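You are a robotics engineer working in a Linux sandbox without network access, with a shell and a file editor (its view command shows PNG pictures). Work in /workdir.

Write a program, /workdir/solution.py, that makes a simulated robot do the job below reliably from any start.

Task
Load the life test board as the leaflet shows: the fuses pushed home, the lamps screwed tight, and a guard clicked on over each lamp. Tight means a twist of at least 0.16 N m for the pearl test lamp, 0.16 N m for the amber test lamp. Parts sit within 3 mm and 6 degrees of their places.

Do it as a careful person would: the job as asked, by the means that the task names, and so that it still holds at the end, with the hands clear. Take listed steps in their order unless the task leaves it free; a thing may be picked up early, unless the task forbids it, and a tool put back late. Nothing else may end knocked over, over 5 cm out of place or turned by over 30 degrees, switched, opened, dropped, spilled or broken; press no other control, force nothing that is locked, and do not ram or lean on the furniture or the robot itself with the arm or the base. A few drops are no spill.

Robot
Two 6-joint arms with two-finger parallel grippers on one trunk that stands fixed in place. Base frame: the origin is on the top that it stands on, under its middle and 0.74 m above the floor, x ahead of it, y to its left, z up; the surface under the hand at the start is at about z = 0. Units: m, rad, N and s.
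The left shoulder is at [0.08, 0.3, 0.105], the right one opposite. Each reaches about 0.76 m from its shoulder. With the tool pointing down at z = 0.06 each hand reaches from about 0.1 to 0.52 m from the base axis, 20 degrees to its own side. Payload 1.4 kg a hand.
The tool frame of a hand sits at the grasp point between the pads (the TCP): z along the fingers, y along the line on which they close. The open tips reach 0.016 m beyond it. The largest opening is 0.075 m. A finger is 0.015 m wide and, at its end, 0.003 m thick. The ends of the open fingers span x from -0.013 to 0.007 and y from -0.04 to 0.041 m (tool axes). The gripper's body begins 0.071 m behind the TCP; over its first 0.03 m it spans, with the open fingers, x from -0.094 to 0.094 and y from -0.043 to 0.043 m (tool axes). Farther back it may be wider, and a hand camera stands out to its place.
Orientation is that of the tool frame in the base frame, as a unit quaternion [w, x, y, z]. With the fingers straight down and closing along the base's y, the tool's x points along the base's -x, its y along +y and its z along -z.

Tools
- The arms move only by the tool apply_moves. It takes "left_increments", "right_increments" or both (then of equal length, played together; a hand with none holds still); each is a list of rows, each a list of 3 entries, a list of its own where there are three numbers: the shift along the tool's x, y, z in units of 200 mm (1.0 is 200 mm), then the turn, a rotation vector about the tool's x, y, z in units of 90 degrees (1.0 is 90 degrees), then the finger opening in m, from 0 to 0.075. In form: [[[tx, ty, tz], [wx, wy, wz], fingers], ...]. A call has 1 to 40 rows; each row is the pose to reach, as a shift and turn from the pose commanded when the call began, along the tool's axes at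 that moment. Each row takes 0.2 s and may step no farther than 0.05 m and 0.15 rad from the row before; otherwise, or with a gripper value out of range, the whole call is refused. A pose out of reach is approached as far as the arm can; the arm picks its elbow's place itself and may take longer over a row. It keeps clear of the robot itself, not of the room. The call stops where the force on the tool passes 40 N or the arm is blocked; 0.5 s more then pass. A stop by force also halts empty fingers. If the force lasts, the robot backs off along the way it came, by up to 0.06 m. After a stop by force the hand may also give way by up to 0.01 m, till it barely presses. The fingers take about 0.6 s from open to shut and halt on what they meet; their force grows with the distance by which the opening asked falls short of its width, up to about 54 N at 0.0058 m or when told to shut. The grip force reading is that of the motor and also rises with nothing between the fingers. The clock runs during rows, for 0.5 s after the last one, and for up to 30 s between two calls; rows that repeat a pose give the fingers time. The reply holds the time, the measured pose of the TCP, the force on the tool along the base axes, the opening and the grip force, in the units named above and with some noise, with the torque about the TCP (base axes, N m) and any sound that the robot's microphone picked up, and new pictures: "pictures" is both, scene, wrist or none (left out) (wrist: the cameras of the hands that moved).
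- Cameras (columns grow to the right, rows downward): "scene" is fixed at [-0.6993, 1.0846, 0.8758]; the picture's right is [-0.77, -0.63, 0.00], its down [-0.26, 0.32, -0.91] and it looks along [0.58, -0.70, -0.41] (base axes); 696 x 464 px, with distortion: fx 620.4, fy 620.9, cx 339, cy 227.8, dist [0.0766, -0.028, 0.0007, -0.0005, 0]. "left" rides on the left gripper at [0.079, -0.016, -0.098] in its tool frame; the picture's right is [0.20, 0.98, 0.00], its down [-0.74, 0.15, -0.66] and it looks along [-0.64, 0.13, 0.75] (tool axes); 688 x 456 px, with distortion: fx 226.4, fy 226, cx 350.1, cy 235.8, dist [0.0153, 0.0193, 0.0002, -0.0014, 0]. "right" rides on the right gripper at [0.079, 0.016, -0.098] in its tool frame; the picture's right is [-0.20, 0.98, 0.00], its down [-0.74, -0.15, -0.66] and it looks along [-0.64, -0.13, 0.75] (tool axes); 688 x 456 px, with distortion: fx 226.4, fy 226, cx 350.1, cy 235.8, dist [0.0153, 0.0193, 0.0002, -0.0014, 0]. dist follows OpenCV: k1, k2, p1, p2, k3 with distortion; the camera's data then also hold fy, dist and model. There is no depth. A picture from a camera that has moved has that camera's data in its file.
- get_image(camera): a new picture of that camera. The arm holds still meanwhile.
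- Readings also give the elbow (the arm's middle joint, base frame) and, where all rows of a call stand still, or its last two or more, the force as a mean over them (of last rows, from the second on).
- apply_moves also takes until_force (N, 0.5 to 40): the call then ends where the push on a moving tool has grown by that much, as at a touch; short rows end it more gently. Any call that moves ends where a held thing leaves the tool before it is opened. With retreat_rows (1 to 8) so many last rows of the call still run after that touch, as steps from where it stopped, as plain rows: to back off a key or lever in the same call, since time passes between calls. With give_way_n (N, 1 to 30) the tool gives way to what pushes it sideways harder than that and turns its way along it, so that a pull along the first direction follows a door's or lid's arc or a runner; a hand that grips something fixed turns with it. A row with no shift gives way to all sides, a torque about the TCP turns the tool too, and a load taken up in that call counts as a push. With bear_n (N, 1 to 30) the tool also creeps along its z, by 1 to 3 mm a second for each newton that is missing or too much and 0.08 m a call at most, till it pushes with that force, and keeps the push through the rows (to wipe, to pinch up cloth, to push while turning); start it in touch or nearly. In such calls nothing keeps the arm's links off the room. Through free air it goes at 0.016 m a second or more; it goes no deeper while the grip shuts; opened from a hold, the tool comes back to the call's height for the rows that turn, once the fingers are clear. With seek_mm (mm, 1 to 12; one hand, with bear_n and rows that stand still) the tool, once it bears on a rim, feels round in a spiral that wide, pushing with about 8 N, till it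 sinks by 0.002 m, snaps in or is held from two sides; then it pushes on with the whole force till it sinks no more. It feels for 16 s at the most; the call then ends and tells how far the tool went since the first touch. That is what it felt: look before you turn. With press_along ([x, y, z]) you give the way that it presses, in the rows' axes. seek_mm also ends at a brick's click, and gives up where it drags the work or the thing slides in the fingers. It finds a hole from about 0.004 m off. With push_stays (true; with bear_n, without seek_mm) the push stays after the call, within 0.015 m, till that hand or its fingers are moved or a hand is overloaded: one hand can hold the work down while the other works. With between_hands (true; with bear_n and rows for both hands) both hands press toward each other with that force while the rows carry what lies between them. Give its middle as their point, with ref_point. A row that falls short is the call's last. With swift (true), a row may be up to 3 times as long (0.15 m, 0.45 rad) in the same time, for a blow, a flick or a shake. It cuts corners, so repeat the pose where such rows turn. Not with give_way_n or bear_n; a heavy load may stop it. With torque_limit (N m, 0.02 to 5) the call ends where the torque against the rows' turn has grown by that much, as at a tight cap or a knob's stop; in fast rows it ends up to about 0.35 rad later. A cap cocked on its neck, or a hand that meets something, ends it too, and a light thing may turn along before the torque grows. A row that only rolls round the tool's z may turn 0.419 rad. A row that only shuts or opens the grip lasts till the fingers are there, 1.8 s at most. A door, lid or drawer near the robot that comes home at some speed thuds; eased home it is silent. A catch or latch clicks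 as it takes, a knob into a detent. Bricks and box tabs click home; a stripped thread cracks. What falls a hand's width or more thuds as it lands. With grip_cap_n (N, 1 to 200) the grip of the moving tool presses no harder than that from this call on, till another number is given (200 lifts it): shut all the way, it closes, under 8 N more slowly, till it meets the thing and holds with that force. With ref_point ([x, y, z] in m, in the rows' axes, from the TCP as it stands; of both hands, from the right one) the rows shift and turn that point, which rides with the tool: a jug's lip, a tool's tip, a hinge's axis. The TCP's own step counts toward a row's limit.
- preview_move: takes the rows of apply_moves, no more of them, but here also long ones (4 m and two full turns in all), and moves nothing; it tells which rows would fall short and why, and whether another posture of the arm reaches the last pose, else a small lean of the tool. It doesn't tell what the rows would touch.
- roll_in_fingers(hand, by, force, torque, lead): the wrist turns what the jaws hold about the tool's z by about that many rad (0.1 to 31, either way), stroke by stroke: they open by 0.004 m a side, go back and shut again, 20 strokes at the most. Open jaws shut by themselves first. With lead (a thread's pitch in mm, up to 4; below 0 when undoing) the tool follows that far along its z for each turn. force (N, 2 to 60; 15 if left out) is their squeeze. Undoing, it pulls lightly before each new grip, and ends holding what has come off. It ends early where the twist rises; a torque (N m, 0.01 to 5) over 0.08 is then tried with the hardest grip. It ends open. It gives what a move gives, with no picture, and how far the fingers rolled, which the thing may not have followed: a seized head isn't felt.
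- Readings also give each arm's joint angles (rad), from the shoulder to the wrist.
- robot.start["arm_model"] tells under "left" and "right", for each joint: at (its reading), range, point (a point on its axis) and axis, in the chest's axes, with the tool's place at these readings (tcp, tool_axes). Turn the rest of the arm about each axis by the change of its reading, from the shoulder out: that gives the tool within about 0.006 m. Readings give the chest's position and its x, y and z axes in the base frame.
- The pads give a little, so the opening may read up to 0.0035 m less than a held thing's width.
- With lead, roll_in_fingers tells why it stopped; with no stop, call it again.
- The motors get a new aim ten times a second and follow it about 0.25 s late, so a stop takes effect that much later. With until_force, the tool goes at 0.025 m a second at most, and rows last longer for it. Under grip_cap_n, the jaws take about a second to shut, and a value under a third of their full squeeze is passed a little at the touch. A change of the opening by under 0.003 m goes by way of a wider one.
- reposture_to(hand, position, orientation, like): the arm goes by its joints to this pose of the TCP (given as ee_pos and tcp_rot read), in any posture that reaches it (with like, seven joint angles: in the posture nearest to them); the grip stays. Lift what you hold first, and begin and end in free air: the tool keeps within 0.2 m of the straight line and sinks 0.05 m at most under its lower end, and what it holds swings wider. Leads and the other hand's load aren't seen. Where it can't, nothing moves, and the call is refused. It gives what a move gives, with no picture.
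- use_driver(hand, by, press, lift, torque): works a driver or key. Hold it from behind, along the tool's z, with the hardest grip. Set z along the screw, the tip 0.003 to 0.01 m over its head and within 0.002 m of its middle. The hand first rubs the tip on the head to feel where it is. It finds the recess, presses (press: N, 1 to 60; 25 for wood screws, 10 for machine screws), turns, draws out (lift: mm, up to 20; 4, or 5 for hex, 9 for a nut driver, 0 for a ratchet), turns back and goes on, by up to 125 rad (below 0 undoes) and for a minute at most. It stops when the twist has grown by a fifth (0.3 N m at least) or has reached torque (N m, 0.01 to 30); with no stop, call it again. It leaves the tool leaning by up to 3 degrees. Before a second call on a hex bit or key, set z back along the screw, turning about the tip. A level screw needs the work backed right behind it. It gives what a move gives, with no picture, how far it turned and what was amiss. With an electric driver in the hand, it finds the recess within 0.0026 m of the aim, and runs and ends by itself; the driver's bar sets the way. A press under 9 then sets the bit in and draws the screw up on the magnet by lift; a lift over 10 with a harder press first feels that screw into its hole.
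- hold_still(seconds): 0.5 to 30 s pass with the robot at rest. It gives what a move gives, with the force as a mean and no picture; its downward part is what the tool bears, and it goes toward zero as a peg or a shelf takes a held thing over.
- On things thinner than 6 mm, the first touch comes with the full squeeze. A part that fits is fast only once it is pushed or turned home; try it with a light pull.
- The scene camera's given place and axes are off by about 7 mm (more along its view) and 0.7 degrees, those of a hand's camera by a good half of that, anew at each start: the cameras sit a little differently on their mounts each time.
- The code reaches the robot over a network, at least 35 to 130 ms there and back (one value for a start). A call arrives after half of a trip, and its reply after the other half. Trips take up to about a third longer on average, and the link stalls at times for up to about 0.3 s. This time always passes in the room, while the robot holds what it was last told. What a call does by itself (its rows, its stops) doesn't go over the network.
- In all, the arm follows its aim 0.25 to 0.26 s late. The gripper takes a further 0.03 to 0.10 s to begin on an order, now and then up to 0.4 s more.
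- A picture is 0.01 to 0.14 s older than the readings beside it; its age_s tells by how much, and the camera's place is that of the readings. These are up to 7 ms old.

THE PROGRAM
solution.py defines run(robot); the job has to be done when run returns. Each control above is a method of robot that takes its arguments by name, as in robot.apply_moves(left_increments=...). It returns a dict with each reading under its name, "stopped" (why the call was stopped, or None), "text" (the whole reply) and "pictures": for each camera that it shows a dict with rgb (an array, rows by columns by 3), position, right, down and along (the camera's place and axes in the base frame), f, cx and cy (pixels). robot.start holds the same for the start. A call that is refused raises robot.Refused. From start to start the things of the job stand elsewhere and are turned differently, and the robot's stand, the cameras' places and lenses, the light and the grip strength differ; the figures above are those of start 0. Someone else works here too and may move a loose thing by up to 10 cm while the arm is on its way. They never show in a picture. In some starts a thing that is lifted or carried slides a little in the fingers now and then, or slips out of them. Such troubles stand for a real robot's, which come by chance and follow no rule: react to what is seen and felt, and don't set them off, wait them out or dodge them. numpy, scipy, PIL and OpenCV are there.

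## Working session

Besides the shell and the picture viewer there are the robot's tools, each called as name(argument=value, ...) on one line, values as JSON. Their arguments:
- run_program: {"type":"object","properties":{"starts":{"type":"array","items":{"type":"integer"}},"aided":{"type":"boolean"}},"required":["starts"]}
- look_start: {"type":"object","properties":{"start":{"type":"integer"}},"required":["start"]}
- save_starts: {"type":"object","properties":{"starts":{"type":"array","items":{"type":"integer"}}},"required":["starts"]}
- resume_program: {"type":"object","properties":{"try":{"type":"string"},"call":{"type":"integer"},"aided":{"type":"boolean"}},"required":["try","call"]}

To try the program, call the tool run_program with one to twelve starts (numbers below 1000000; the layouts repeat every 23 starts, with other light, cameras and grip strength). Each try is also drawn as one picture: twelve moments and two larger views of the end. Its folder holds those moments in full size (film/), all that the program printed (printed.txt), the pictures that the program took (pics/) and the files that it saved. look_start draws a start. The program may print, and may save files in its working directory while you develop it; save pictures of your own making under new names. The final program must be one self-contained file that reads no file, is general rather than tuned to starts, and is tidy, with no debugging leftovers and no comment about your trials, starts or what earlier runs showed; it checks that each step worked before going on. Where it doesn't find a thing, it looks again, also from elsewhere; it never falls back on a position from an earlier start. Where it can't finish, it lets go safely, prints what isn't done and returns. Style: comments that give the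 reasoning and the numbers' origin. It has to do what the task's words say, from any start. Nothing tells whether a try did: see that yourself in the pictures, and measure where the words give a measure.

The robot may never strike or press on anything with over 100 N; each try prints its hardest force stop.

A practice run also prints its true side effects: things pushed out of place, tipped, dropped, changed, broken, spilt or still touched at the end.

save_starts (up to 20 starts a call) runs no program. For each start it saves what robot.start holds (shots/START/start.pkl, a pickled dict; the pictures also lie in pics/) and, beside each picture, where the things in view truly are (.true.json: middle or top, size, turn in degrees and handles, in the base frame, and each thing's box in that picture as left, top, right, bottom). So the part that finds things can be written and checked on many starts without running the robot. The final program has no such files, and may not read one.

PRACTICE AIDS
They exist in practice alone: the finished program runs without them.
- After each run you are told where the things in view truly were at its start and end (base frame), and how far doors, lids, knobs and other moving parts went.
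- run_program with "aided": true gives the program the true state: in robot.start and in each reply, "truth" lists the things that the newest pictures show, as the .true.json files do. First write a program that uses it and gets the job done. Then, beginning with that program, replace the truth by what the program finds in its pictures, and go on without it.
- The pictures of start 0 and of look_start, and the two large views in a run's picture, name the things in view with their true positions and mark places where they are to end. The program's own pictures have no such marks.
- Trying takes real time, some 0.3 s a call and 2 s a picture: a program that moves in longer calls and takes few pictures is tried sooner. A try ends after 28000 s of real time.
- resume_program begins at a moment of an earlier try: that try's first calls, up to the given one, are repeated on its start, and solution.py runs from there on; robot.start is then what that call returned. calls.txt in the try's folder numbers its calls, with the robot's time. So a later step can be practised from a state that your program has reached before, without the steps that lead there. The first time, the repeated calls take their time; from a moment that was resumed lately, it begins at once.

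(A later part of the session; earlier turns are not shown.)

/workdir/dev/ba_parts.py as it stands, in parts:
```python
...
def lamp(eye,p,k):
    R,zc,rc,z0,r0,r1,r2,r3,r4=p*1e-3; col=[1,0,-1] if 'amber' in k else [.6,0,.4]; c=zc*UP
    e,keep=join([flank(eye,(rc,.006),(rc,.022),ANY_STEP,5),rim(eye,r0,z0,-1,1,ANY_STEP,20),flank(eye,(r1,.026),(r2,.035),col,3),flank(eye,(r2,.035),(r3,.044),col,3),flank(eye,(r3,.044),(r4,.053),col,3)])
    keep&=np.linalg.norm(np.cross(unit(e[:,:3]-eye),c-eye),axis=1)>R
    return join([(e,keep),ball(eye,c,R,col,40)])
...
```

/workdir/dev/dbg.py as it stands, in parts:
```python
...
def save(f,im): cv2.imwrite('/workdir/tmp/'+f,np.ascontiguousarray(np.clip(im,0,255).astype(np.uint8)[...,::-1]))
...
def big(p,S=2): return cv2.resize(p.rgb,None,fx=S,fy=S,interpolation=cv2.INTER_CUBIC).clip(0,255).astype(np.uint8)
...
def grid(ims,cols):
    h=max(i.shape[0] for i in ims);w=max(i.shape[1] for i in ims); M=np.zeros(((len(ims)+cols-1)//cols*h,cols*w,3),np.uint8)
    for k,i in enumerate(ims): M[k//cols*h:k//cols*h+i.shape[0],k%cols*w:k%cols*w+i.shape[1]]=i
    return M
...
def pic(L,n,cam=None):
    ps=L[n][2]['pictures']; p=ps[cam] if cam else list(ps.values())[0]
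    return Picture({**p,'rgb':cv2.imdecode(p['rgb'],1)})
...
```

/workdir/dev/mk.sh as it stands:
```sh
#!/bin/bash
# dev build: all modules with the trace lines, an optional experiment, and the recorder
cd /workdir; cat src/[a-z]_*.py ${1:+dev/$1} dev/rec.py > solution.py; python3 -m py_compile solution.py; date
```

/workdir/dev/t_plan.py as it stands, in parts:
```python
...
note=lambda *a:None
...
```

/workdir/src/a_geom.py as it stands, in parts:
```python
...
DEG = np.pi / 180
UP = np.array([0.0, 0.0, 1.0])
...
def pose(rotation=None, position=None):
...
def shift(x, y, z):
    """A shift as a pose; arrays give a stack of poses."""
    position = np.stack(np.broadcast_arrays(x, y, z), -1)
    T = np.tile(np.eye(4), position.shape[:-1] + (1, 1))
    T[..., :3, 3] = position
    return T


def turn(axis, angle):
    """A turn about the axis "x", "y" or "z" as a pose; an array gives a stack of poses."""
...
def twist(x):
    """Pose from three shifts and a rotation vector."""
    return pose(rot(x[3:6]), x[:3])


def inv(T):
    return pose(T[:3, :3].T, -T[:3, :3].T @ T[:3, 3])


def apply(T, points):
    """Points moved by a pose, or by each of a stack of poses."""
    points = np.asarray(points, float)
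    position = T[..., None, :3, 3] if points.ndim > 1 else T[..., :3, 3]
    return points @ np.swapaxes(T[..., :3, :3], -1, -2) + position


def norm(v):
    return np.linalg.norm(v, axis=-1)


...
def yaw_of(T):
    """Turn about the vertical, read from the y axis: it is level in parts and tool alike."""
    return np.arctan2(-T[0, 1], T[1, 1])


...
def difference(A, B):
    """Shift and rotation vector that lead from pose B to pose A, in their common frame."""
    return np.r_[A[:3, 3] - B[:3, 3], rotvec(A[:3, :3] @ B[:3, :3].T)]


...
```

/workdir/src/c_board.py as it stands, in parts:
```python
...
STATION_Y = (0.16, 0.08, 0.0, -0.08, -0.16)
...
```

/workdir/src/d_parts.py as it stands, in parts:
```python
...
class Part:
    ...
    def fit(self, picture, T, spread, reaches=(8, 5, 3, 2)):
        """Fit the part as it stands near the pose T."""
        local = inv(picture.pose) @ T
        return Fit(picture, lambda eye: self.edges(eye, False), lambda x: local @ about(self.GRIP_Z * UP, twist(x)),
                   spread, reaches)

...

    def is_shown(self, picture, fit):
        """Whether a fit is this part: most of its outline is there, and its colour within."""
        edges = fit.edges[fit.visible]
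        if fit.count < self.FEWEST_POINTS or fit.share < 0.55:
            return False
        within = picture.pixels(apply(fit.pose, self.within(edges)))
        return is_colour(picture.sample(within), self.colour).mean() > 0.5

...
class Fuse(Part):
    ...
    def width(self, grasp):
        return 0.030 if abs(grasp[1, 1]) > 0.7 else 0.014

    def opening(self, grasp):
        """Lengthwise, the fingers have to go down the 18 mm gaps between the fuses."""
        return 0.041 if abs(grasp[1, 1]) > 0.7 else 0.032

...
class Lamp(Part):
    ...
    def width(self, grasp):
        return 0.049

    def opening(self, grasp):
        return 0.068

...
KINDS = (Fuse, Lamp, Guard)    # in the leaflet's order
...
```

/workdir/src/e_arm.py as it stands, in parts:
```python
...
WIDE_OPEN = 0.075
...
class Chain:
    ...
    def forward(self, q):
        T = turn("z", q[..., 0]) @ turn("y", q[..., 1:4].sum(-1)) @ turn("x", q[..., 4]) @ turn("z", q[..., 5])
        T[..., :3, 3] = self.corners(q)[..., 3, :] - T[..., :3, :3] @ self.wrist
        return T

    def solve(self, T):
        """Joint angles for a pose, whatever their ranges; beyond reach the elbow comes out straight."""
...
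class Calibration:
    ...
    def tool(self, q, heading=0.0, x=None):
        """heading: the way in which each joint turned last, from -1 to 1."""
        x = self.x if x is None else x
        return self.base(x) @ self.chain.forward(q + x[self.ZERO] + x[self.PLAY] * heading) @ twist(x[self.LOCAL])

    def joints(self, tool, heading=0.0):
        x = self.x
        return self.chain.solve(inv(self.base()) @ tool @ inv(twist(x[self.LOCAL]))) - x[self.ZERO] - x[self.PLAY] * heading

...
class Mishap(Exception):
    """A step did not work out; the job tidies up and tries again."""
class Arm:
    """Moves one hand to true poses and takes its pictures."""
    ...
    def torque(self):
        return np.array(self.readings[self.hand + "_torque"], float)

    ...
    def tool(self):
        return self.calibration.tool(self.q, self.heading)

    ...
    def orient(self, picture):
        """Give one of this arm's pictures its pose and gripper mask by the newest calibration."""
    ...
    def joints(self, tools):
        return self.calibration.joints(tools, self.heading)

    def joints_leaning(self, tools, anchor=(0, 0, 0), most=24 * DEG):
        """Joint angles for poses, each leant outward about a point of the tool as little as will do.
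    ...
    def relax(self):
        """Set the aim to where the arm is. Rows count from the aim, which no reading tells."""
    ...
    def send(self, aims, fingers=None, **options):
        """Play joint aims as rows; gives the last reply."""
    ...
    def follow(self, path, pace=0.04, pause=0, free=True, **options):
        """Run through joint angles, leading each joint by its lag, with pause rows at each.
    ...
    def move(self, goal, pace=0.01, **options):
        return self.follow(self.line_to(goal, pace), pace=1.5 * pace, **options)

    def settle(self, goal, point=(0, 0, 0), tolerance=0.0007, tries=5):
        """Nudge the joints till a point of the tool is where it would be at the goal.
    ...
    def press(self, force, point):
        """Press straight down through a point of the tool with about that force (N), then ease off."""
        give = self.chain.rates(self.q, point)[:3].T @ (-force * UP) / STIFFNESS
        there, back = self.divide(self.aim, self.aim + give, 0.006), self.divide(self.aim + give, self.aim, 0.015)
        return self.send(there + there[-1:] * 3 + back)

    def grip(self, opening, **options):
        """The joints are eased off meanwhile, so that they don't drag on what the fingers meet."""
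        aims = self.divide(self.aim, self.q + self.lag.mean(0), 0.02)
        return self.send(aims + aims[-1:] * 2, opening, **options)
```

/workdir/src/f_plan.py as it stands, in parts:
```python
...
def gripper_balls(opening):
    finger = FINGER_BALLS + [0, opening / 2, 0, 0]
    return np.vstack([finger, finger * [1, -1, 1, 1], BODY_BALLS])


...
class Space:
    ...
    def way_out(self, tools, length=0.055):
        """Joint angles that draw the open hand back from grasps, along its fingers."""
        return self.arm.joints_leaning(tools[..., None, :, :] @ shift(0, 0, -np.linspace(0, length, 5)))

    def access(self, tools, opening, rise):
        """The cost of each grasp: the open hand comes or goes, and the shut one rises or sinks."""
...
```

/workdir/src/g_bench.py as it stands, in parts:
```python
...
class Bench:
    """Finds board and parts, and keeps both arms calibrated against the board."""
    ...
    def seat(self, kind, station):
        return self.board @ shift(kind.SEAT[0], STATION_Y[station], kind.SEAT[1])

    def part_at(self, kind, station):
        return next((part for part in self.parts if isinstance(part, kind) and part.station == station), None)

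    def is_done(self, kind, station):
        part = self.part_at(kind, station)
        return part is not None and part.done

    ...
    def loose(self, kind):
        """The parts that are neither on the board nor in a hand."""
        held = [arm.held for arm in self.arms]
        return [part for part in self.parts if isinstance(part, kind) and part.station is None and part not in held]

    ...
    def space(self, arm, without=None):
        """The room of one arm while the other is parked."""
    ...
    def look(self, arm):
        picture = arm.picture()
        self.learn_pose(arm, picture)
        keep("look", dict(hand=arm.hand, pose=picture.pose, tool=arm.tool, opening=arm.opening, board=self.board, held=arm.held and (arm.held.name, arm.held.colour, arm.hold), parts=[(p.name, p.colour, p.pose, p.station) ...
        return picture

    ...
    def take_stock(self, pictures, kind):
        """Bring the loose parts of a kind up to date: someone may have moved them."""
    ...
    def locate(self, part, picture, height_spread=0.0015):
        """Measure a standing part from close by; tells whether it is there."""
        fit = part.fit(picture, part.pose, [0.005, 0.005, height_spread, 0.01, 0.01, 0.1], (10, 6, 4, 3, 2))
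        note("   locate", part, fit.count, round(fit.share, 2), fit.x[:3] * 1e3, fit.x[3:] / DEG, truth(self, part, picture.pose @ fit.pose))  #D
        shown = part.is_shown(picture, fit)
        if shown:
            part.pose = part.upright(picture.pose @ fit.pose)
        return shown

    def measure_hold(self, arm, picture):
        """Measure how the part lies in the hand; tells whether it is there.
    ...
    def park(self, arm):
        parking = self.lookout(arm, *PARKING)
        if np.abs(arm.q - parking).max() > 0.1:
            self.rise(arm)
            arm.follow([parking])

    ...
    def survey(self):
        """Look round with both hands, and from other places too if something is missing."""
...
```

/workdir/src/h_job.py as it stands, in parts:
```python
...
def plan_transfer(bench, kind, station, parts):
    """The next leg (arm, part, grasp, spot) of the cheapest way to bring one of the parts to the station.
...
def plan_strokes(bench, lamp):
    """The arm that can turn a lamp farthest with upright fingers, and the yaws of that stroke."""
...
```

```bash
cd /workdir && sed -i 's/known={/known={14:.1,/' dev/t_plan.py && cat > src/i_run.py <<'E'
# ---------------------------------------------------------------- the job

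TRIES = 6            # for each part
HEADROOM = 0.012     # a part arrives this much higher than it needs, in case it slid in the fingers
TWIST = 0.2          # N m


class Job:
    def __init__(self, robot):
        self.bench = Bench(robot)

    # -- single steps

    def travel(self, arm, goal, opening=None):
        """Go to a posture by a clear way, with the other arm parked."""
        self.bench.park(self.bench.arms[arm is self.bench.arms[0]])
        balls = gripper_balls(max(arm.opening, opening or 0))
        if arm.held:
            balls = np.vstack([balls, [np.r_[apply(arm.hold, z * UP), radius] for z, radius in arm.held.BALLS]])
        route = self.bench.space(arm).route(arm.q, goal, balls)
        if route is None:
            raise Mishap(f"the {arm.hand} hand has no clear way")
        arm.follow(route, pace=0.03 if arm.held else 0.04, pause=1, fingers=opening)

    def approach(self, arm, part, grasp):
        """Bring the open fingers round a part, looking from just above it and again from there."""
        bench, planned = self.bench, part.pose
        self.travel(arm, bench.space(arm).way_out(planned @ grasp)[-1], part.opening(grasp))
        picture = bench.look(arm)
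        for kind in KINDS:
            if bench.loose(kind):
                bench.take_stock([picture], kind)
        if part not in bench.parts or not bench.locate(part, picture) or norm(part.pose[:2, 3] - planned[:2, 3]) > 0.015:
            raise Mishap(f"the {part} is not where it was")
        arm.follow(bench.space(arm).way_out(part.pose @ grasp)[::-1], pace=0.015)
        before = part.pose
        if not bench.locate(part, bench.look(arm)) or norm(part.pose[:2, 3] - before[:2, 3]) > 0.008:
            raise Mishap(f"the {part} is not between the fingers")
        arm.settle(part.pose @ grasp, tolerance=0.001, tries=3)

    def shut_on(self, arm, part, grasp):
        arm.grip(0, grip_cap_n=part.SQUEEZE)
        note("   gripped", arm.opening, arm.force, arm.torque * 100)  #D
        # The pads give by up to 3.5 mm.
        if not -0.005 < arm.opening - part.width(grasp) < 0.002:
            raise Mishap(f"the fingers did not close on the {part}")

    def pick(self, arm, part, grasp):
        self.approach(arm, part, grasp)
        self.shut_on(arm, part, grasp)
        x, _, z = apply(inv(arm.tool), part.grip_point) - apply(inv(grasp), part.GRIP_Z * UP)
        arm.held, arm.hold = part, shift(x, 0, z) @ inv(grasp)
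        part.station, part.waiting = None, False
        arm.move(shift(0, 0, part.rise) @ arm.tool, pace=0.007)
        note("   lifted", x * 1e3, z * 1e3, arm.opening, arm.force)  #D

    def check_hold(self, arm):
        """Make sure that the part is still in the hand, and measure how it lies there."""
        part = arm.held
        if arm.opening < part.width(inv(arm.hold)) / 2:
            self.bench.look(arm)  #D
            arm.held = None
            self.bench.parts.remove(part)
            raise Mishap(f"the {part} slipped out of the fingers")
        if not self.bench.measure_hold(arm, self.bench.look(arm)):
            raise Mishap(f"the {part} does not show in the hand")

    def best_turn(self, arm, spot):
        """The held part's pose at the spot, turned as suits the arm best."""
        part, grasp = arm.held, inv(arm.hold)
        targets = spot.pose @ turn("z", part.YAWS if part.ROUND else np.zeros(1))
        costs = self.bench.space(arm).access(targets @ grasp, part.opening(grasp), spot.rise)
        if np.isinf(costs.min()):
            raise Mishap(f"the {part} lies too awkwardly in the hand")
        return targets[costs.argmin()]

    def place(self, arm, spot):
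        """Line the held part up over the spot, lower it in, push it home and let go."""
        part = arm.held
        target = self.best_turn(arm, spot)
        above = shift(0, 0, spot.rise) @ target
        self.travel(arm, arm.joints_leaning(shift(0, 0, HEADROOM) @ above @ inv(arm.hold), arm.hold[:3, 3]))
        self.check_hold(arm)
        arm.move(above @ inv(arm.hold), pace=0.006)
        self.check_hold(arm)
        arm.settle(above @ inv(arm.hold), arm.hold[:3, 3])
        clicks = arm.clicks
        arm.move(target @ inv(arm.hold), pace=0.004 if spot.rise < 0.05 else 0.008, free=False)
        miss = difference(arm.tool @ arm.hold, target)
        note("   lowered", miss[:3] * 1e3, miss[3:] / DEG, arm.force)  #D
        if miss[2] > part.CATCH:
            self.bench.look(arm)  #D
            arm.move(above @ inv(arm.hold))
            raise Mishap(f"the {part} did not go in")
        if part.PUSH and spot.station is not None:
            arm.press(part.PUSH, arm.hold[:3, 3])
            miss = difference(arm.tool @ arm.hold, target)
            note("   pressed", miss[:3] * 1e3, miss[3:] / DEG, arm.force, arm.clicks - clicks)  #D
        arm.grip(None)
        arm.grip(part.opening(inv(arm.hold)))
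        arm.held = None
        part.pose, part.rise, part.station = spot.pose, spot.rise, spot.station
        self.withdraw(arm)
        if not self.bench.locate(part, self.bench.look(arm), 0.004):
            raise Mishap(f"the {part} does not show where it was set")
        part.done = spot.station is not None and arm.clicks > clicks

    def withdraw(self, arm):
        arm.follow(self.bench.space(arm).way_out(arm.tool)[1:], pace=0.015)

    def tighten(self, lamp):
        """Screw a lamp in, stroke by stroke, till the wrist feels the twist."""
        arm, yaws = plan_strokes(self.bench, lamp)
        grasps = lamp.grasp(yaws, 0)
        self.approach(arm, lamp, grasps[0])
        for _ in range(8):
            self.shut_on(arm, lamp, grasps[0])
            begin = arm.q[5]
            stroke = shift(0, 0, -lamp.LEAD * (yaws[0] - yaws)) @ lamp.pose @ grasps
            reply = arm.follow(arm.joints(stroke[1:]), free=False, torque_limit=TWIST)
            turned = (yaws[0] - yaw_of(inv(lamp.pose) @ arm.tool) + 0.5) % (2 * np.pi) - 0.5
            lamp.pose = shift(0, 0, -lamp.LEAD * turned) @ lamp.pose
            note("   stroke", round(turned, 2), reply[arm.hand + "_torque"], reply[arm.hand + "_ft_force"], lamp.pose[2, 3])  #D
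            if reply["stopped"]:
                for k in range(12):  #D
                    r = arm.send([arm.chain.solve(arm.chain.forward(arm.aim) @ turn("z", 0.012))] * 3)  #D
                    note("   twist", k, round(yaw_of(arm.tool) / DEG, 1), arm.torque * 100, arm.force)  #D
                    if abs(arm.torque[2]) > 0.35: break  #D
                arm.grip(None)
            arm.grip(lamp.opening(None))
            if reply["stopped"]:
                lamp.done = True
                break
            arm.follow(arm.joints(lamp.pose @ grasps[::-1]))
            arm.settle(lamp.pose @ grasps[0], tolerance=0.0015, tries=2)
        self.withdraw(arm)
        self.bench.locate(lamp, self.bench.look(arm), 0.004)

    # -- the whole of it

    def load(self, kind, station):
        bench = self.bench
        while not bench.is_done(kind, station):
            arm = next((arm for arm in bench.arms if arm.held), None)
            part = bench.part_at(kind, station)
            if arm:
                self.place(arm, self.spot)
            elif part and kind is Lamp:
                self.tighten(part)
            elif part:
                part.done = True
                raise Mishap(f"the {part} did not click")
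            else:
                parts = [part for part in bench.parts if part.colour == kind.COLOURS[station] and not part.done]
                if not parts:
                    raise Mishap("none found")
                arm, part, grasp, self.spot = plan_transfer(bench, kind, station, parts)
                part.mishaps += 1
                self.pick(arm, part, grasp)
                part.mishaps, part.waiting = 0, self.spot.station != station

    def recover(self):
        for arm in self.bench.arms:
            if not arm.held and arm.tool[2, 3] < 0.16:
                if arm.fingers == 0:
                    arm.grip(min(arm.opening + 0.015, WIDE_OPEN))
                self.withdraw(arm)

    def work(self):
        bench = self.bench
        for arm in bench.arms:
            arm.relax()
        bench.survey()
        for kind in KINDS:
            for station in sorted(range(len(STATION_Y)), key=lambda n: -norm(bench.seat(kind, n)[:3, 3] - bench.homes[kind])):
                for _ in range(TRIES):
                    try:
                        self.load(kind, station)
                        break
                    except Mishap as mishap:
                        note("MISHAP", mishap)  #D
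                        self.recover()
                else:
                    print("gave up", kind.name, station + 1)
                    return


def run(robot):
    Job(robot).work()
E
dev/mk.sh
```

```text
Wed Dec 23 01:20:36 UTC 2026
```

run_program(starts=[4,1,7,0], aided=true)

```text
start 4: the program ran to its end; ended at 85 s after 46 calls; force stops 0; side effects: lt fuse0 is still touched; picture: runs/012_start4/film.png
truly, at the start (base frame, m): red fuse middle [0.157, 0.078, 0.023], turned -87.0 degrees; blue fuse middle [0.162, -0.018, 0.023], turned -87.0 degrees; red fuse middle [0.159, 0.03, 0.023], turned -87.0 degrees; red fuse middle [0.165, -0.066, 0.023], turned -87.0 degrees; blue fuse middle [0.154, 0.126, 0.023], turned -87.0 degrees; pearl test lamp middle [0.434, -0.256, 0.049], turned -70.0 degrees; amber test lamp middle [0.338, -0.21, 0.049], turned -70.0 degrees; pearl test lamp middle [0.492, -0.195, 0.049], turned -70.0 degrees; pearl test lamp middle [0.363, -0.281, 0.049], turned -70.0 degrees; amber test lamp middle [0.408, -0.184, 0.049], turned -70.0 degrees; wire guard middle [0.108, 0.461, 0.057], turned -110.0 degrees; wire guard middle [0.171, 0.277, 0.057], turned -63.0 degrees; wire guard middle [0.234, 0.461, 0.057], turned -102.0 degrees; wire guard middle [0.293, 0.372, 0.057], turned -68.0 degrees; wire guard middle [0.386, 0.412, 0.057], turned -111.0 degrees; lamp holding block middle [0.421, -0.22, 0.012], turned -70.0 degrees
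truly, at the end (base frame, m): red fuse middle [0.263, 0.259, 0.069], turned -90.0 degrees; blue fuse middle [0.162, -0.018, 0.023], turned -87.0 degrees; red fuse middle [0.159, 0.03, 0.023], turned -87.0 degrees; red fuse middle [0.165, -0.066, 0.023], turned -87.0 degrees; blue fuse middle [0.154, 0.125, 0.023], turned -87.0 degrees; pearl test lamp middle [0.434, -0.256, 0.049], turned -70.0 degrees; amber test lamp middle [0.338, -0.21, 0.049], turned -70.0 degrees; pearl test lamp middle [0.363, -0.281, 0.049], turned -70.0 degrees; amber test lamp middle [0.408, -0.184, 0.049], turned -70.0 degrees; wire guard middle [0.108, 0.461, 0.057], turned -110.0 degrees; wire guard middle [0.171, 0.277, 0.057], turned -63.0 degrees; wire guard middle [0.234, 0.461, 0.057], turned -102.0 degrees; wire guard middle [0.293, 0.372, 0.057], turned -68.0 degrees; wire guard middle [0.386, 0.412, 0.057], turned -111.0 degrees; fuse holding strip middle [0.159, 0.03, 0.009], turned -87.0 degrees; leaflet middle [0.606, 0.172, 0.133], turned -82.0 degrees
gave up fuse 1

start 1: the program ran to its end; ended at 76 s after 45 calls; force stops 0; side effects: lt fuse1 is still touched; picture: runs/012_start1/film.png
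truly, at the start (base frame, m): red fuse middle [0.139, -0.059, 0.023], turned -82.0 degrees; blue fuse middle [0.153, -0.154, 0.023], turned -82.0 degrees; red fuse middle [0.146, -0.106, 0.023], turned -82.0 degrees; red fuse middle [0.159, -0.201, 0.023], turned -82.0 degrees; blue fuse middle [0.132, -0.011, 0.023], turned -82.0 degrees; pearl test lamp middle [0.345, -0.453, 0.049], turned -72.0 degrees; amber test lamp middle [0.251, -0.403, 0.049], turned -72.0 degrees; pearl test lamp middle [0.405, -0.394, 0.049], turned -72.0 degrees; pearl test lamp middle [0.273, -0.476, 0.049], turned -72.0 degrees; amber test lamp middle [0.322, -0.381, 0.049], turned -72.0 degrees; wire guard middle [0.159, 0.269, 0.057], turned -108.0 degrees; wire guard middle [0.106, 0.109, 0.057], turned -64.0 degrees; wire guard middle [0.369, 0.305, 0.057], turned -70.0 degrees; wire guard middle [0.216, 0.161, 0.057], turned -123.0 degrees; wire guard middle [0.26, 0.269, 0.057], turned -97.0 degrees; lamp holding block middle [0.333, -0.417, 0.012], turned -72.0 degrees
truly, at the end (base frame, m): red fuse middle [0.139, -0.059, 0.023], turned -82.0 degrees; blue fuse middle [0.263, -0.261, 0.069], turned -90.0 degrees; red fuse middle [0.146, -0.106, 0.023], turned -82.0 degrees; red fuse middle [0.159, -0.201, 0.023], turned -82.0 degrees; blue fuse middle [0.132, -0.011, 0.023], turned -82.0 degrees; pearl test lamp middle [0.345, -0.453, 0.049], turned -72.0 degrees; amber test lamp middle [0.251, -0.403, 0.049], turned -72.0 degrees; pearl test lamp middle [0.405, -0.394, 0.049], turned -72.0 degrees; pearl test lamp middle [0.273, -0.476, 0.049], turned -72.0 degrees; amber test lamp middle [0.322, -0.381, 0.049], turned -72.0 degrees; wire guard middle [0.159, 0.269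, 0.057], turned -108.0 degrees; wire guard middle [0.106, 0.109, 0.057], turned -64.0 degrees; wire guard middle [0.369, 0.305, 0.057], turned -70.0 degrees; wire guard middle [0.216, 0.161, 0.057], turned -123.0 degrees; wire guard middle [0.26, 0.269, 0.057], turned -97.0 degrees; lamp holding block middle [0.333, -0.417, 0.012], turned -72.0 degrees
gave up fuse 5

start 7: the program ran to its end; ended at 87 s after 48 calls; force stops 0; side effects: lt fuse0 is still touched; picture: runs/012_start7/film.png
truly, at the start (base frame, m): red fuse middle [0.154, 0.121, 0.023], turned -109.0 degrees; blue fuse middle [0.123, 0.03, 0.023], turned -109.0 degrees; red fuse middle [0.138, 0.076, 0.023], turned -109.0 degrees; red fuse middle [0.107, -0.015, 0.023], turned -109.0 degrees; blue fuse middle [0.17, 0.167, 0.023], turned -109.0 degrees; pearl test lamp middle [0.441, -0.265, 0.049], turned -71.0 degrees; amber test lamp middle [0.345, -0.219, 0.049], turned -71.0 degrees; pearl test lamp middle [0.499, -0.205, 0.049], turned -71.0 degrees; pearl test lamp middle [0.371, -0.29, 0.049], turned -71.0 degrees; amber test lamp middle [0.416, -0.194, 0.049], turned -71.0 degrees; wire guard middle [0.189, 0.305, 0.057], turned -103.0 degrees; wire guard middle [0.244, 0.479, 0.057], turned -84.0 degrees; wire guard middle [0.272, 0.36, 0.057], turned -95.0 degrees; wire guard middle [0.361, 0.438, 0.057], turned -83.0 degrees; lamp holding block middle [0.429, -0.23, 0.012], turned -71.0 degrees; leaflet middle [0.541, 0.184, 0.133], turned -91.0 degrees
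truly, at the end (base frame, m): red fuse middle [0.263, 0.259, 0.068], turned -90.0 degrees; blue fuse middle [0.123, 0.03, 0.023], turned -109.0 degrees; red fuse middle [0.138, 0.076, 0.023], turned -109.0 degrees; red fuse middle [0.107, -0.015, 0.023], turned -109.0 degrees; blue fuse middle [0.17, 0.166, 0.023], turned -109.0 degrees; pearl test lamp middle [0.441, -0.265, 0.049], turned -71.0 degrees; amber test lamp middle [0.345, -0.219, 0.049], turned -71.0 degrees; pearl test lamp middle [0.499, -0.205, 0.049], turned -71.0 degrees; pearl test lamp middle [0.371, -0.29, 0.049], turned -71.0 degrees; amber test lamp middle [0.416, -0.194, 0.049], turned -71.0 degrees; wire guard middle [0.189, 0.305, 0.057], turned -103.0 degrees; wire guard middle [0.244, 0.479, 0.057], turned -84.0 degrees; wire guard middle [0.272, 0.36, 0.057], turned -95.0 degrees; wire guard middle [0.361, 0.438, 0.057], turned -83.0 degrees; fuse holding strip middle [0.138, 0.076, 0.009], turned -109.0 degrees; leaflet middle [0.541, 0.184, 0.133], turned -91.0 degrees
gave up fuse 1

start 0: the program ran to its end; ended at 95 s after 54 calls; force stops 0; side effects: lt fuse1 is still touched; picture: runs/012_start0/film.png
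truly, at the start (base frame, m): red fuse middle [0.187, -0.103, 0.023], turned -86.0 degrees; blue fuse middle [0.193, -0.199, 0.023], turned -86.0 degrees; red fuse middle [0.19, -0.151, 0.023], turned -86.0 degrees; red fuse middle [0.197, -0.247, 0.023], turned -86.0 degrees; blue fuse middle [0.184, -0.056, 0.023], turned -86.0 degrees; pearl test lamp middle [0.395, -0.558, 0.049], turned -78.0 degrees; amber test lamp middle [0.306, -0.499, 0.049], turned -78.0 degrees; pearl test lamp middle [0.461, -0.505, 0.049], turned -78.0 degrees; pearl test lamp middle [0.322, -0.573, 0.049], turned -78.0 degrees; amber test lamp middle [0.379, -0.483, 0.049], turned -78.0 degrees; wire guard middle [0.113, 0.084, 0.057], turned -99.0 degrees; wire guard middle [0.208, 0.101, 0.057], turned -67.0 degrees; wire guard middle [0.298, 0.085, 0.057], turned -107.0 degrees; wire guard middle [0.414, 0.091, 0.057], turned -108.0 degrees; small parts crate middle [0.62, 0.28, 0.045], turned -91.0 degrees; lamp holding block middle [0.387, -0.521, 0.012], turned -78.0 degrees
truly, at the end (base frame, m): red fuse middle [0.187, -0.103, 0.023], turned -86.0 degrees; blue fuse middle [0.263, -0.36, 0.069], turned -90.0 degrees; red fuse middle [0.19, -0.151, 0.023], turned -86.0 degrees; red fuse middle [0.197, -0.247, 0.023], turned -86.0 degrees; blue fuse middle [0.303, -0.159, 0.029], turned 87.0 degrees; pearl test lamp middle [0.395, -0.558, 0.049], turned -78.0 degrees; amber test lamp middle [0.306, -0.499, 0.049], turned -78.0 degrees; pearl test lamp middle [0.461, -0.505, 0.049], turned -78.0 degrees; pearl test lamp middle [0.322, -0.573, 0.049], turned -78.0 degrees; amber test lamp middle [0.379, -0.483, 0.049], turned -78.0 degrees; wire guard middle [0.113,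 0.084, 0.057], turned -99.0 degrees; wire guard middle [0.208, 0.101, 0.057], turned -67.0 degrees; wire guard middle [0.21, 0.205, 0.057], turned -88.0 degrees; wire guard middle [0.298, 0.085, 0.057], turned -107.0 degrees; wire guard middle [0.414, 0.091, 0.057], turned -108.0 degrees; lamp holding block middle [0.387, -0.521, 0.012], turned -78.0 degrees
gave up fuse 5
```

```bash
cd /workdir; grep -v "fingers \|NEW" runs/012_start0/trace.txt | cut -c1-200 | head -60; grep "hold" runs/012_start[417]/trace.txt | cut -c1-200 | awk 'NR%6==1'
```

```text
[15 22s]    board left (384, 0.92) [-0.4  0.7 -0.9] [ 0.5  0.3 -0. ]
[15 22s]    board left (320, 0.97) [-0.3  0.7  0.1] [0.3 0.1 0.1]
[15 22s]    board left (0, 0.0) [0. 0. 0.] [0. 0. 0.]
[15 22s]    board left (0, 0.0) [0. 0. 0.] [0. 0. 0.]
[15 22s]    board left (0, 0.0) [0. 0. 0.] [0. 0. 0.]
[26 43s]    board right (489, 0.97) [-1.1 -8.9 -0.8] [-2.  -0.7 -1.7]
[26 43s]    board right (137, 0.99) [ 0.6  3.7 -1. ] [-0.1  0.1  0. ]
[26 43s]    board right (322, 0.96) [0.7 0.3 0. ] [ 0.3 -0.1 -0.1]
[26 43s]    board right (418, 0.97) [-0.4  0.2  0.1] [ 0. -0.  0.]
[26 43s]    board right (199, 0.98) [ 0.3 -0.2 -0.2] [ 0.1 -0.1  0.1]
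[26 43s] PLAN 5 right blue fuse [179.3 -58.1] yaw 0 tilt 0 to 4 [ 256.1 -364. ] cost 4.9
[28 55s]    board right (357, 0.95) [-0.7  0.6 -0.5] [-0.1  0.   0.3]
[28 55s]    locate blue fuse 34 1.0 [-0.3  0.1  0.6] [ 0.2 -0.1 -0.2] TRUE [0.184, -0.056, 0.023] err [-1.5  0.9  1.9] tilt 0/0.3 yaw 4/4.3
[30 59s]    board right (232, 0.92) [ 0.6 -0.5 -0. ] [-0.1  0.   0.1]
[30 59s]    locate blue fuse 31 0.97 [-0.3  0.  -0.9] [-0.1 -0.2 -0.8] TRUE [0.184, -0.056, 0.023] err [-1.8  0.9  1. ] tilt 0/0.2 yaw 4/3.5
[30 59s]       settle [-0.2  0.4  1.9] [0.  0.2 1. ] [ -0.6  13.1  16.2 -12.7  -6.5  -6.8]
[31 60s]    gripped 0.0293 [ 0.1 -1.   0.4] [ 4. -4. -2.]
[32 62s]    lifted -0.19652768941397397 2.1720284166650803 0.0293 [ 0.4 -1.  -1. ]
[33 66s]    <apply_moves> {'stopped': 'stopped in row 17 (right hand): the held thing left the tool; the commanded pose is now the measured one', 'stopped in row 17 (right hand)': 'the held thing left
[34 67s] MISHAP the right arm was stopped: stopped in row 17 (right hand): the held thing left the tool; the commanded pose is now the measured one
[36 69s]    board right (256, 0.95) [ 0.4 -1.2 -0.8] [-0.4  0.  -0.1]
[36 69s] MISHAP the blue fuse slipped out of the fingers
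[38 72s] PLAN 5 right blue fuse [ 187.3 -202.2] yaw 90 tilt 0 to 4 [ 256.1 -364. ] cost 4.7
[40 76s]    board right (240, 0.94) [-0.2  0.1  0.4] [ 0.2 -0.1 -0. ]
[40 76s]    locate blue fuse 34 1.0 [-0.  -0.1  0.1] [-0. -0. -0.] TRUE [0.193, -0.199, 0.023] err [ 0.3 -0.4  0.4] tilt 0/0.0 yaw 4/3.7
[42 79s]    board right (165, 0.82) [0.4 0.1 0.2] [ 0.   0.  -0.1]
[42 79s]    locate blue fuse 27 0.79 [ 0.   0.1 -0.4] [-0.  -0.2 -0.6] TRUE [0.193, -0.199, 0.023] err [ 0.4 -0.3 -0. ] tilt 0/0.2 yaw 4/3.1
[42 79s]       settle [-1.4 -0.9 -0.2] [-0.1  0.3  0.7] [  5.5  15.2  11.1 -12.7  10.1   8.9]
[43 81s]       settle [-1.  -0.2 -0.2] [-0.1  0.2  0.8] [  2.2   8.1   7.7 -13.3   6.  -15.4]
[44 82s]       settle [-0.4 -0.2  0.2] [0.1 0.1 1.6] [ 2.  -8.6  3.2 -8.5  3.7 -7.9]
[45 84s]    gripped 0.0132 [-0.6  0.1 -0.7] [ 3. -3.  1.]
[46 86s]    lifted -0.16534235226081834 0.09627978646377724 0.0132 [ 0.6 -0.1 -1.9]
[48 90s]    board right (114, 0.99) [ 1.   0.3 -0.1] [ 0.  -0.1  0.1]
[48 90s]    hold blue fuse 10 1.0 [-0.   0.2  0.3] [-0.2 -0.1  0.2] TRUE [0.264, -0.36, 0.069] err [ 0.1 -0.  -0.5] tilt 0/0.3 yaw 0/0.3
[48 90s] MISHAP the blue fuse does not show in the hand
[50 91s]    board right (114, 1.0) [ 0.2 -0.5  0.1] [-0.  -0.1 -0. ]
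[50 91s]    hold blue fuse 10 1.0 [-0.1  0.3  0.5] [-0.1 -0.1  0.2] TRUE [0.264, -0.36, 0.069] err [-0.1  0.  -1.2] tilt 0/0.2 yaw 0/0.1
[50 91s] MISHAP the blue fuse does not show in the hand
[52 93s]    board right (114, 1.0) [ 0.3 -0.1  0.1] [-0.  -0.1 -0. ]
[52 93s]    hold blue fuse 10 1.0 [-0.1  0.2  0.5] [-0.1 -0.1  0.2] TRUE [0.263, -0.36, 0.069] err [-0.2  0.2 -0.4] tilt 0/0.3 yaw -1/-0.3
[52 93s] MISHAP the blue fuse does not show in the hand
[54 94s]    board right (113, 0.99) [-0.4  0.2  0. ] [0. 0. 0.]
[54 94s]    hold blue fuse 10 1.0 [-0.1  0.2  0.5] [-0.2 -0.1  0.2] TRUE [0.263, -0.36, 0.069] err [ 0.4  0.  -0.6] tilt 0/0.2 yaw 0/0.1
[54 94s] MISHAP the blue fuse does not show in the hand
runs/012_start1/trace.txt:[35 68s]    hold blue fuse 8 1.0 [-0.2  0.2  0.2] [-0.2 -0.1  0.1] TRUE [0.264, -0.259, 0.068] err [0.5 0.3 0.4] tilt 1/0.2 yaw 0/0.2
runs/012_start4/trace.txt:[36 76s]    hold red fuse 10 1.0 [ 0.2 -0.   0.1] [ 0.1  0.  -0. ] TRUE [0.266, 0.259, 0.07] err [ 0.1 -0.3 -0.3] tilt 1/0.3 yaw 0/-0.1
runs/012_start7/trace.txt:[38 80s]    hold red fuse 8 0.89 [-0.  -0.3  0.2] [ 0.1 -0.  -0.1] TRUE [0.263, 0.257, 0.069] err [0.3 0.9 1. ] tilt 0/0.0 yaw -1/-0.5
```

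```bash
cd /workdir && cat >> dev/dbg.py <<'E'
def looks(N): return {n:o for n,name,o in N if name=='look'}
def restore(L,N,n):
    """picture n with pose and mask as the run had them"""
    o=looks(N)[n]; p=pic(L,n); p.pose=o['pose']; p.opening=o['opening']; mount=inv(o['tool'])@o['pose']
    class C: pass
    a=C(); a.calibration=C(); a.calibration.mount=lambda:mount; a.calibration.tool=lambda *k:o['tool']; p.q=p.heading=0; Arm.orient(a,p); return p,o
KIND={k.name:k for k in KINDS}
E
cat > tmp/v1.py <<'E'
exec(open('/workdir/dev/dbg.py').read())
ims=[]
for run,n in (('012_start0',48),('012_start4',36),('012_start0',42),('012_start0',36)):
    L,N=load(run); p,o=restore(L,N,n); S=4; im=big(p,S)
    c,_=cv2.findContours(cv2.resize(p.hidden,None,fx=S,fy=S),cv2.RETR_LIST,1); cv2.drawContours(im,c,-1,(255,255,0),1)
    ims.append(im[200*S:330*S,260*S:440*S] if n!=36 or run[-1]=='4' else big(p,1))
save('m.png',grid(ims,2))
E
python3 tmp/v1.py
```

```text
(no output)
```

View /workdir/tmp/m.png

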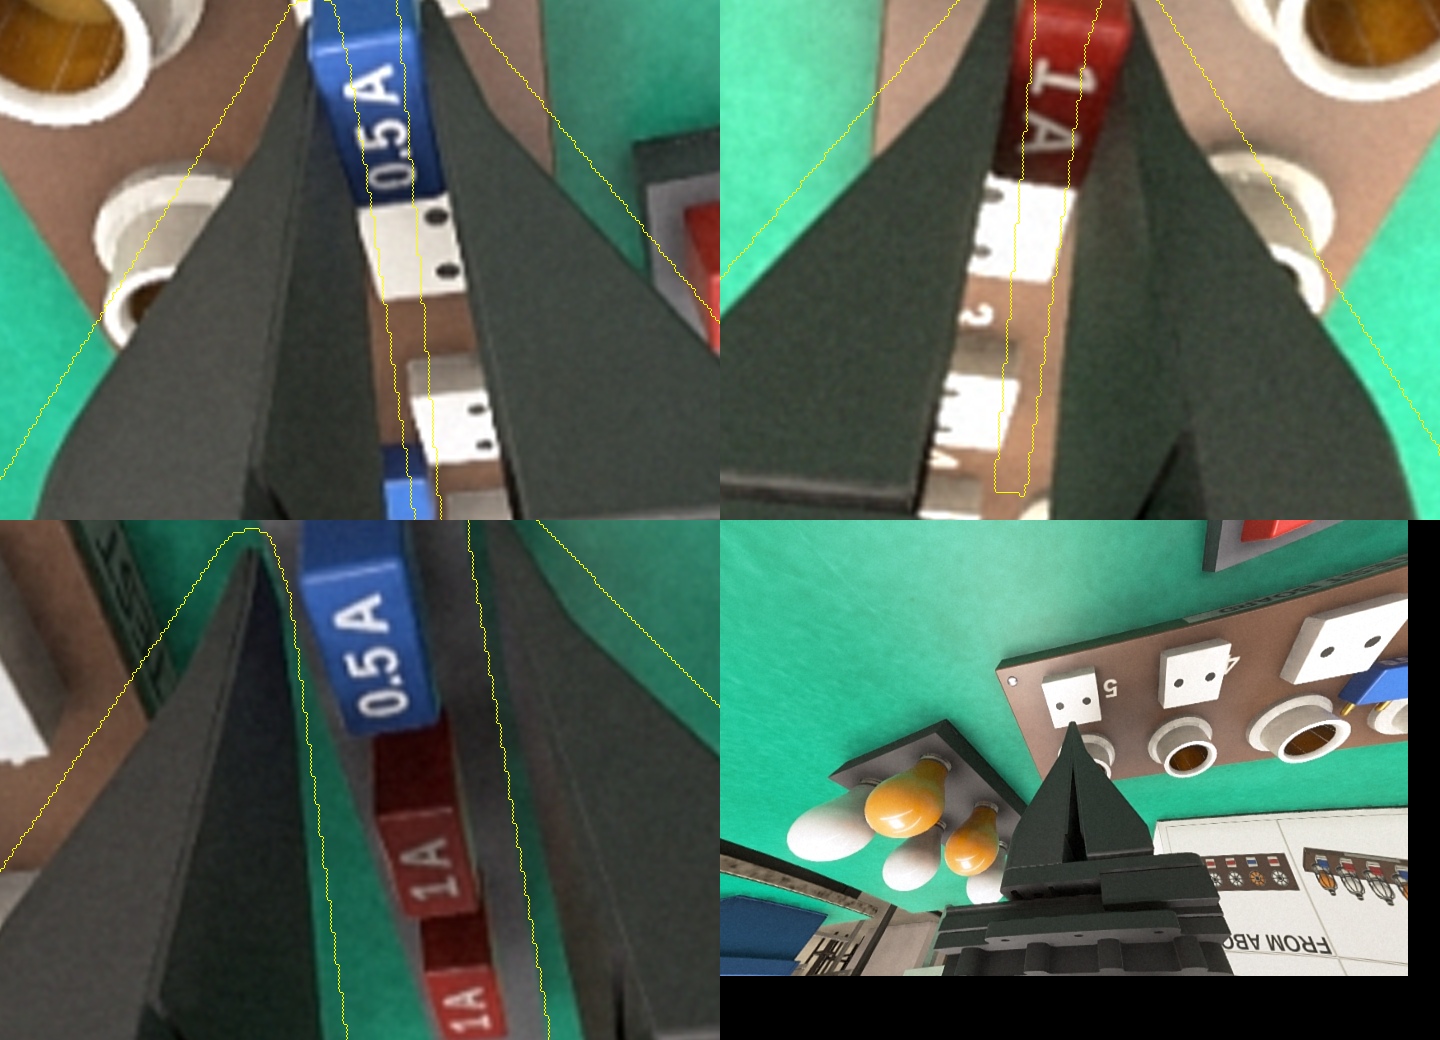

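```bash
cd /workdir && python3 - <<'E'
s=open('src/d_parts.py').read()
s=s.replace('''    def is_shown(self, picture, fit):''','''    def is_shown(self, picture, fit, fewest=None):''').replace("if fit.count < self.FEWEST_POINTS or","if fit.count < (fewest or self.FEWEST_POINTS) or")
open('src/d_parts.py','w').write(s)
s=open('src/g_bench.py').read()
s=s.replace('''        shown = part.is_shown(picture, fit)
        if shown:
            arm.hold''','''        shown = part.is_shown(picture, fit, 5)
        if shown:
            arm.hold''')
open('src/g_bench.py','w').write(s)
s=open('src/i_run.py').read()
s=s.replace('''                    print("gave up", kind.name, station + 1)
                    return
''','''                    print("gave up", kind.name, station + 1)
                    if any(arm.held for arm in bench.arms):
                        return
''').replace('''                for _ in range(TRIES):
''','''                if kind is Guard and not bench.is_done(Lamp, station):
                    continue
                for _ in range(TRIES):
''')
open('src/i_run.py','w').write(s)
E
dev/mk.sh
```

```text
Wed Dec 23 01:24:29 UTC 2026
```

run_program(starts=[4,1,7,0], aided=true)

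```text
start 4: the program ran to its end; ended at 347 s after 192 calls; force stops 0; side effects: lt lamp4 is still touched; picture: runs/013_start4/film.png
truly, at the start (base frame, m): red fuse middle [0.157, 0.078, 0.023], turned -87.0 degrees; blue fuse middle [0.162, -0.018, 0.023], turned -87.0 degrees; red fuse middle [0.159, 0.03, 0.023], turned -87.0 degrees; red fuse middle [0.165, -0.066, 0.023], turned -87.0 degrees; blue fuse middle [0.154, 0.126, 0.023], turned -87.0 degrees; pearl test lamp middle [0.434, -0.256, 0.049], turned -70.0 degrees; amber test lamp middle [0.338, -0.21, 0.049], turned -70.0 degrees; pearl test lamp middle [0.492, -0.195, 0.049], turned -70.0 degrees; pearl test lamp middle [0.363, -0.281, 0.049], turned -70.0 degrees; amber test lamp middle [0.408, -0.184, 0.049], turned -70.0 degrees; wire guard middle [0.108, 0.461, 0.057], turned -110.0 degrees; wire guard middle [0.171, 0.277, 0.057], turned -63.0 degrees; wire guard middle [0.234, 0.461, 0.057], turned -102.0 degrees; wire guard middle [0.293, 0.372, 0.057], turned -68.0 degrees; wire guard middle [0.386, 0.412, 0.057], turned -111.0 degrees; lamp holding block middle [0.421, -0.22, 0.012], turned -70.0 degrees
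truly, at the end (base frame, m): red fuse middle [0.264, 0.26, 0.042], turned -90.0 degrees; blue fuse middle [0.264, -0.06, 0.042], turned -90.0 degrees; red fuse middle [0.264, 0.1, 0.042], turned -90.0 degrees; red fuse middle [0.264, 0.02, 0.042], turned -90.0 degrees; blue fuse middle [0.264, 0.18, 0.042], turned -90.0 degrees; pearl test lamp middle [0.434, -0.256, 0.049], turned -70.0 degrees; amber test lamp middle [0.338, -0.21, 0.049], turned -70.0 degrees; pearl test lamp middle [0.492, -0.195, 0.049], turned -70.0 degrees; pearl test lamp middle [0.488, 0.067, 0.025], turned -80.0 degrees; amber test lamp middle [0.317, 0.178, 0.114], turned -29.0 degrees; wire guard middle [0.108, 0.461, 0.057], turned -110.0 degrees; wire guard middle [0.171, 0.277, 0.057], turned -63.0 degrees; wire guard middle [0.234, 0.461, 0.057], turned -102.0 degrees; wire guard middle [0.293, 0.372, 0.057], turned -68.0 degrees; wire guard middle [0.386, 0.412, 0.057], turned -111.0 degrees; fuse holding strip middle [0.16, 0.03, 0.009], turned -87.0 degrees
gave up lamp 1
gave up lamp 2

start 1: the program ran to its end; ended at 1118 s after 605 calls; force stops 0; side effects: none; picture: runs/013_start1/film.png
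truly, at the start (base frame, m): red fuse middle [0.139, -0.059, 0.023], turned -82.0 degrees; blue fuse middle [0.153, -0.154, 0.023], turned -82.0 degrees; red fuse middle [0.146, -0.106, 0.023], turned -82.0 degrees; red fuse middle [0.159, -0.201, 0.023], turned -82.0 degrees; blue fuse middle [0.132, -0.011, 0.023], turned -82.0 degrees; pearl test lamp middle [0.345, -0.453, 0.049], turned -72.0 degrees; amber test lamp middle [0.251, -0.403, 0.049], turned -72.0 degrees; pearl test lamp middle [0.405, -0.394, 0.049], turned -72.0 degrees; pearl test lamp middle [0.273, -0.476, 0.049], turned -72.0 degrees; amber test lamp middle [0.322, -0.381, 0.049], turned -72.0 degrees; wire guard middle [0.159, 0.269, 0.057], turned -108.0 degrees; wire guard middle [0.106, 0.109, 0.057], turned -64.0 degrees; wire guard middle [0.369, 0.305, 0.057], turned -70.0 degrees; wire guard middle [0.216, 0.161, 0.057], turned -123.0 degrees; wire guard middle [0.26, 0.269, 0.057], turned -97.0 degrees; lamp holding block middle [0.333, -0.417, 0.012], turned -72.0 degrees
truly, at the end (base frame, m): red fuse middle [0.264, 0.06, 0.042], turned -90.0 degrees; blue fuse middle [0.264, -0.26, 0.042], turned -90.0 degrees; red fuse middle [0.264, -0.1, 0.042], turned -90.0 degrees; red fuse middle [0.264, -0.18, 0.042], turned -90.0 degrees; blue fuse middle [0.264, -0.02, 0.042], turned -90.0 degrees; pearl test lamp middle [0.324, -0.18, 0.067], turned 170.0 degrees; amber test lamp middle [0.324, -0.02, 0.067], turned 169.0 degrees; pearl test lamp middle [0.405, -0.394, 0.049], turned -72.0 degrees; pearl test lamp middle [0.324, -0.1, 0.067], turned 171.0 degrees; amber test lamp middle [0.324, -0.26, 0.067], turned 142.0 degrees; wire guard middle [0.159, 0.269, 0.057],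 turned -108.0 degrees; wire guard middle [0.032, 0.101, 0.057], turned -62.0 degrees; wire guard middle [0.37, 0.303, 0.057], turned -73.0 degrees; wire guard middle [0.216, 0.161, 0.057], turned -123.0 degrees; wire guard middle [0.324, -0.02, 0.079], turned -143.0 degrees; fuse holding strip middle [0.147, -0.106, 0.009], turned -82.0 degrees
gave up lamp 1
gave up guard 5
gave up guard 4
gave up guard 3

start 7: the program ran to its end; ended at 88 s after 48 calls; force stops 0; side effects: lt fuse0 is still touched; picture: runs/013_start7/film.png
truly, at the start (base frame, m): red fuse middle [0.154, 0.121, 0.023], turned -109.0 degrees; blue fuse middle [0.123, 0.03, 0.023], turned -109.0 degrees; red fuse middle [0.138, 0.076, 0.023], turned -109.0 degrees; red fuse middle [0.107, -0.015, 0.023], turned -109.0 degrees; blue fuse middle [0.17, 0.167, 0.023], turned -109.0 degrees; pearl test lamp middle [0.441, -0.265, 0.049], turned -71.0 degrees; amber test lamp middle [0.345, -0.219, 0.049], turned -71.0 degrees; pearl test lamp middle [0.499, -0.205, 0.049], turned -71.0 degrees; pearl test lamp middle [0.371, -0.29, 0.049], turned -71.0 degrees; amber test lamp middle [0.416, -0.194, 0.049], turned -71.0 degrees; wire guard middle [0.189, 0.305, 0.057], turned -103.0 degrees; wire guard middle [0.244, 0.479, 0.057], turned -84.0 degrees; wire guard middle [0.272, 0.36, 0.057], turned -95.0 degrees; wire guard middle [0.361, 0.438, 0.057], turned -83.0 degrees; lamp holding block middle [0.429, -0.23, 0.012], turned -71.0 degrees; leaflet middle [0.541, 0.184, 0.133], turned -91.0 degrees
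truly, at the end (base frame, m): red fuse middle [0.264, 0.259, 0.069], turned -90.0 degrees; blue fuse middle [0.123, 0.03, 0.023], turned -109.0 degrees; red fuse middle [0.138, 0.076, 0.023], turned -109.0 degrees; red fuse middle [0.107, -0.015, 0.023], turned -109.0 degrees; blue fuse middle [0.17, 0.166, 0.023], turned -109.0 degrees; pearl test lamp middle [0.441, -0.265, 0.049], turned -71.0 degrees; amber test lamp middle [0.345, -0.219, 0.049], turned -71.0 degrees; pearl test lamp middle [0.499, -0.205, 0.049], turned -71.0 degrees; pearl test lamp middle [0.371, -0.29, 0.049], turned -71.0 degrees; amber test lamp middle [0.416, -0.194, 0.049], turned -71.0 degrees; wire guard middle [0.189, 0.305, 0.057], turned -103.0 degrees; wire guard middle [0.244, 0.479, 0.057], turned -84.0 degrees; wire guard middle [0.272, 0.36, 0.057], turned -95.0 degrees; wire guard middle [0.361, 0.438, 0.057], turned -83.0 degrees; fuse holding strip middle [0.138, 0.076, 0.009], turned -109.0 degrees; leaflet middle [0.541, 0.184, 0.133], turned -91.0 degrees
gave up fuse 1

start 0: the program ran to its end; ended at 1009 s after 498 calls; force stops 0; side effects: none; picture: runs/013_start0/film.png
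truly, at the start (base frame, m): red fuse middle [0.187, -0.103, 0.023], turned -86.0 degrees; blue fuse middle [0.193, -0.199, 0.023], turned -86.0 degrees; red fuse middle [0.19, -0.151, 0.023], turned -86.0 degrees; red fuse middle [0.197, -0.247, 0.023], turned -86.0 degrees; blue fuse middle [0.184, -0.056, 0.023], turned -86.0 degrees; pearl test lamp middle [0.395, -0.558, 0.049], turned -78.0 degrees; amber test lamp middle [0.306, -0.499, 0.049], turned -78.0 degrees; pearl test lamp middle [0.461, -0.505, 0.049], turned -78.0 degrees; pearl test lamp middle [0.322, -0.573, 0.049], turned -78.0 degrees; amber test lamp middle [0.379, -0.483, 0.049], turned -78.0 degrees; wire guard middle [0.113, 0.084, 0.057], turned -99.0 degrees; wire guard middle [0.208, 0.101, 0.057], turned -67.0 degrees; wire guard middle [0.298, 0.085, 0.057], turned -107.0 degrees; wire guard middle [0.414, 0.091, 0.057], turned -108.0 degrees; small parts crate middle [0.62, 0.28, 0.045], turned -91.0 degrees; lamp holding block middle [0.387, -0.521, 0.012], turned -78.0 degrees
truly, at the end (base frame, m): red fuse middle [0.264, -0.28, 0.042], turned -90.0 degrees; blue fuse middle [0.264, -0.12, 0.042], turned -90.0 degrees; red fuse middle [0.264, -0.04, 0.042], turned -90.0 degrees; red fuse middle [0.264, -0.2, 0.042], turned -90.0 degrees; blue fuse middle [0.264, -0.36, 0.042], turned -90.0 degrees; pearl test lamp middle [0.324, -0.28, 0.067], turned 149.0 degrees; amber test lamp middle [0.324, -0.36, 0.067], turned 135.0 degrees; pearl test lamp middle [0.324, -0.2, 0.067], turned 122.0 degrees; pearl test lamp middle [0.324, -0.04, 0.067], turned -179.0 degrees; wire guard middle [0.324, -0.36, 0.079], turned 171.0 degrees; wire guard middle [0.324, -0.28, 0.079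], turned -141.0 degrees; wire guard middle [0.219, 0.088, 0.028], turned 67.0 degrees; wire guard middle [0.324, -0.2, 0.079], turned -150.0 degrees; wire guard middle [0.324, -0.12, 0.079], turned -125.0 degrees; lamp holding block middle [0.387, -0.521, 0.012], turned -78.0 degrees; fuse holding strip middle [0.19, -0.151, 0.009], turned -86.0 degrees
gave up guard 1
```

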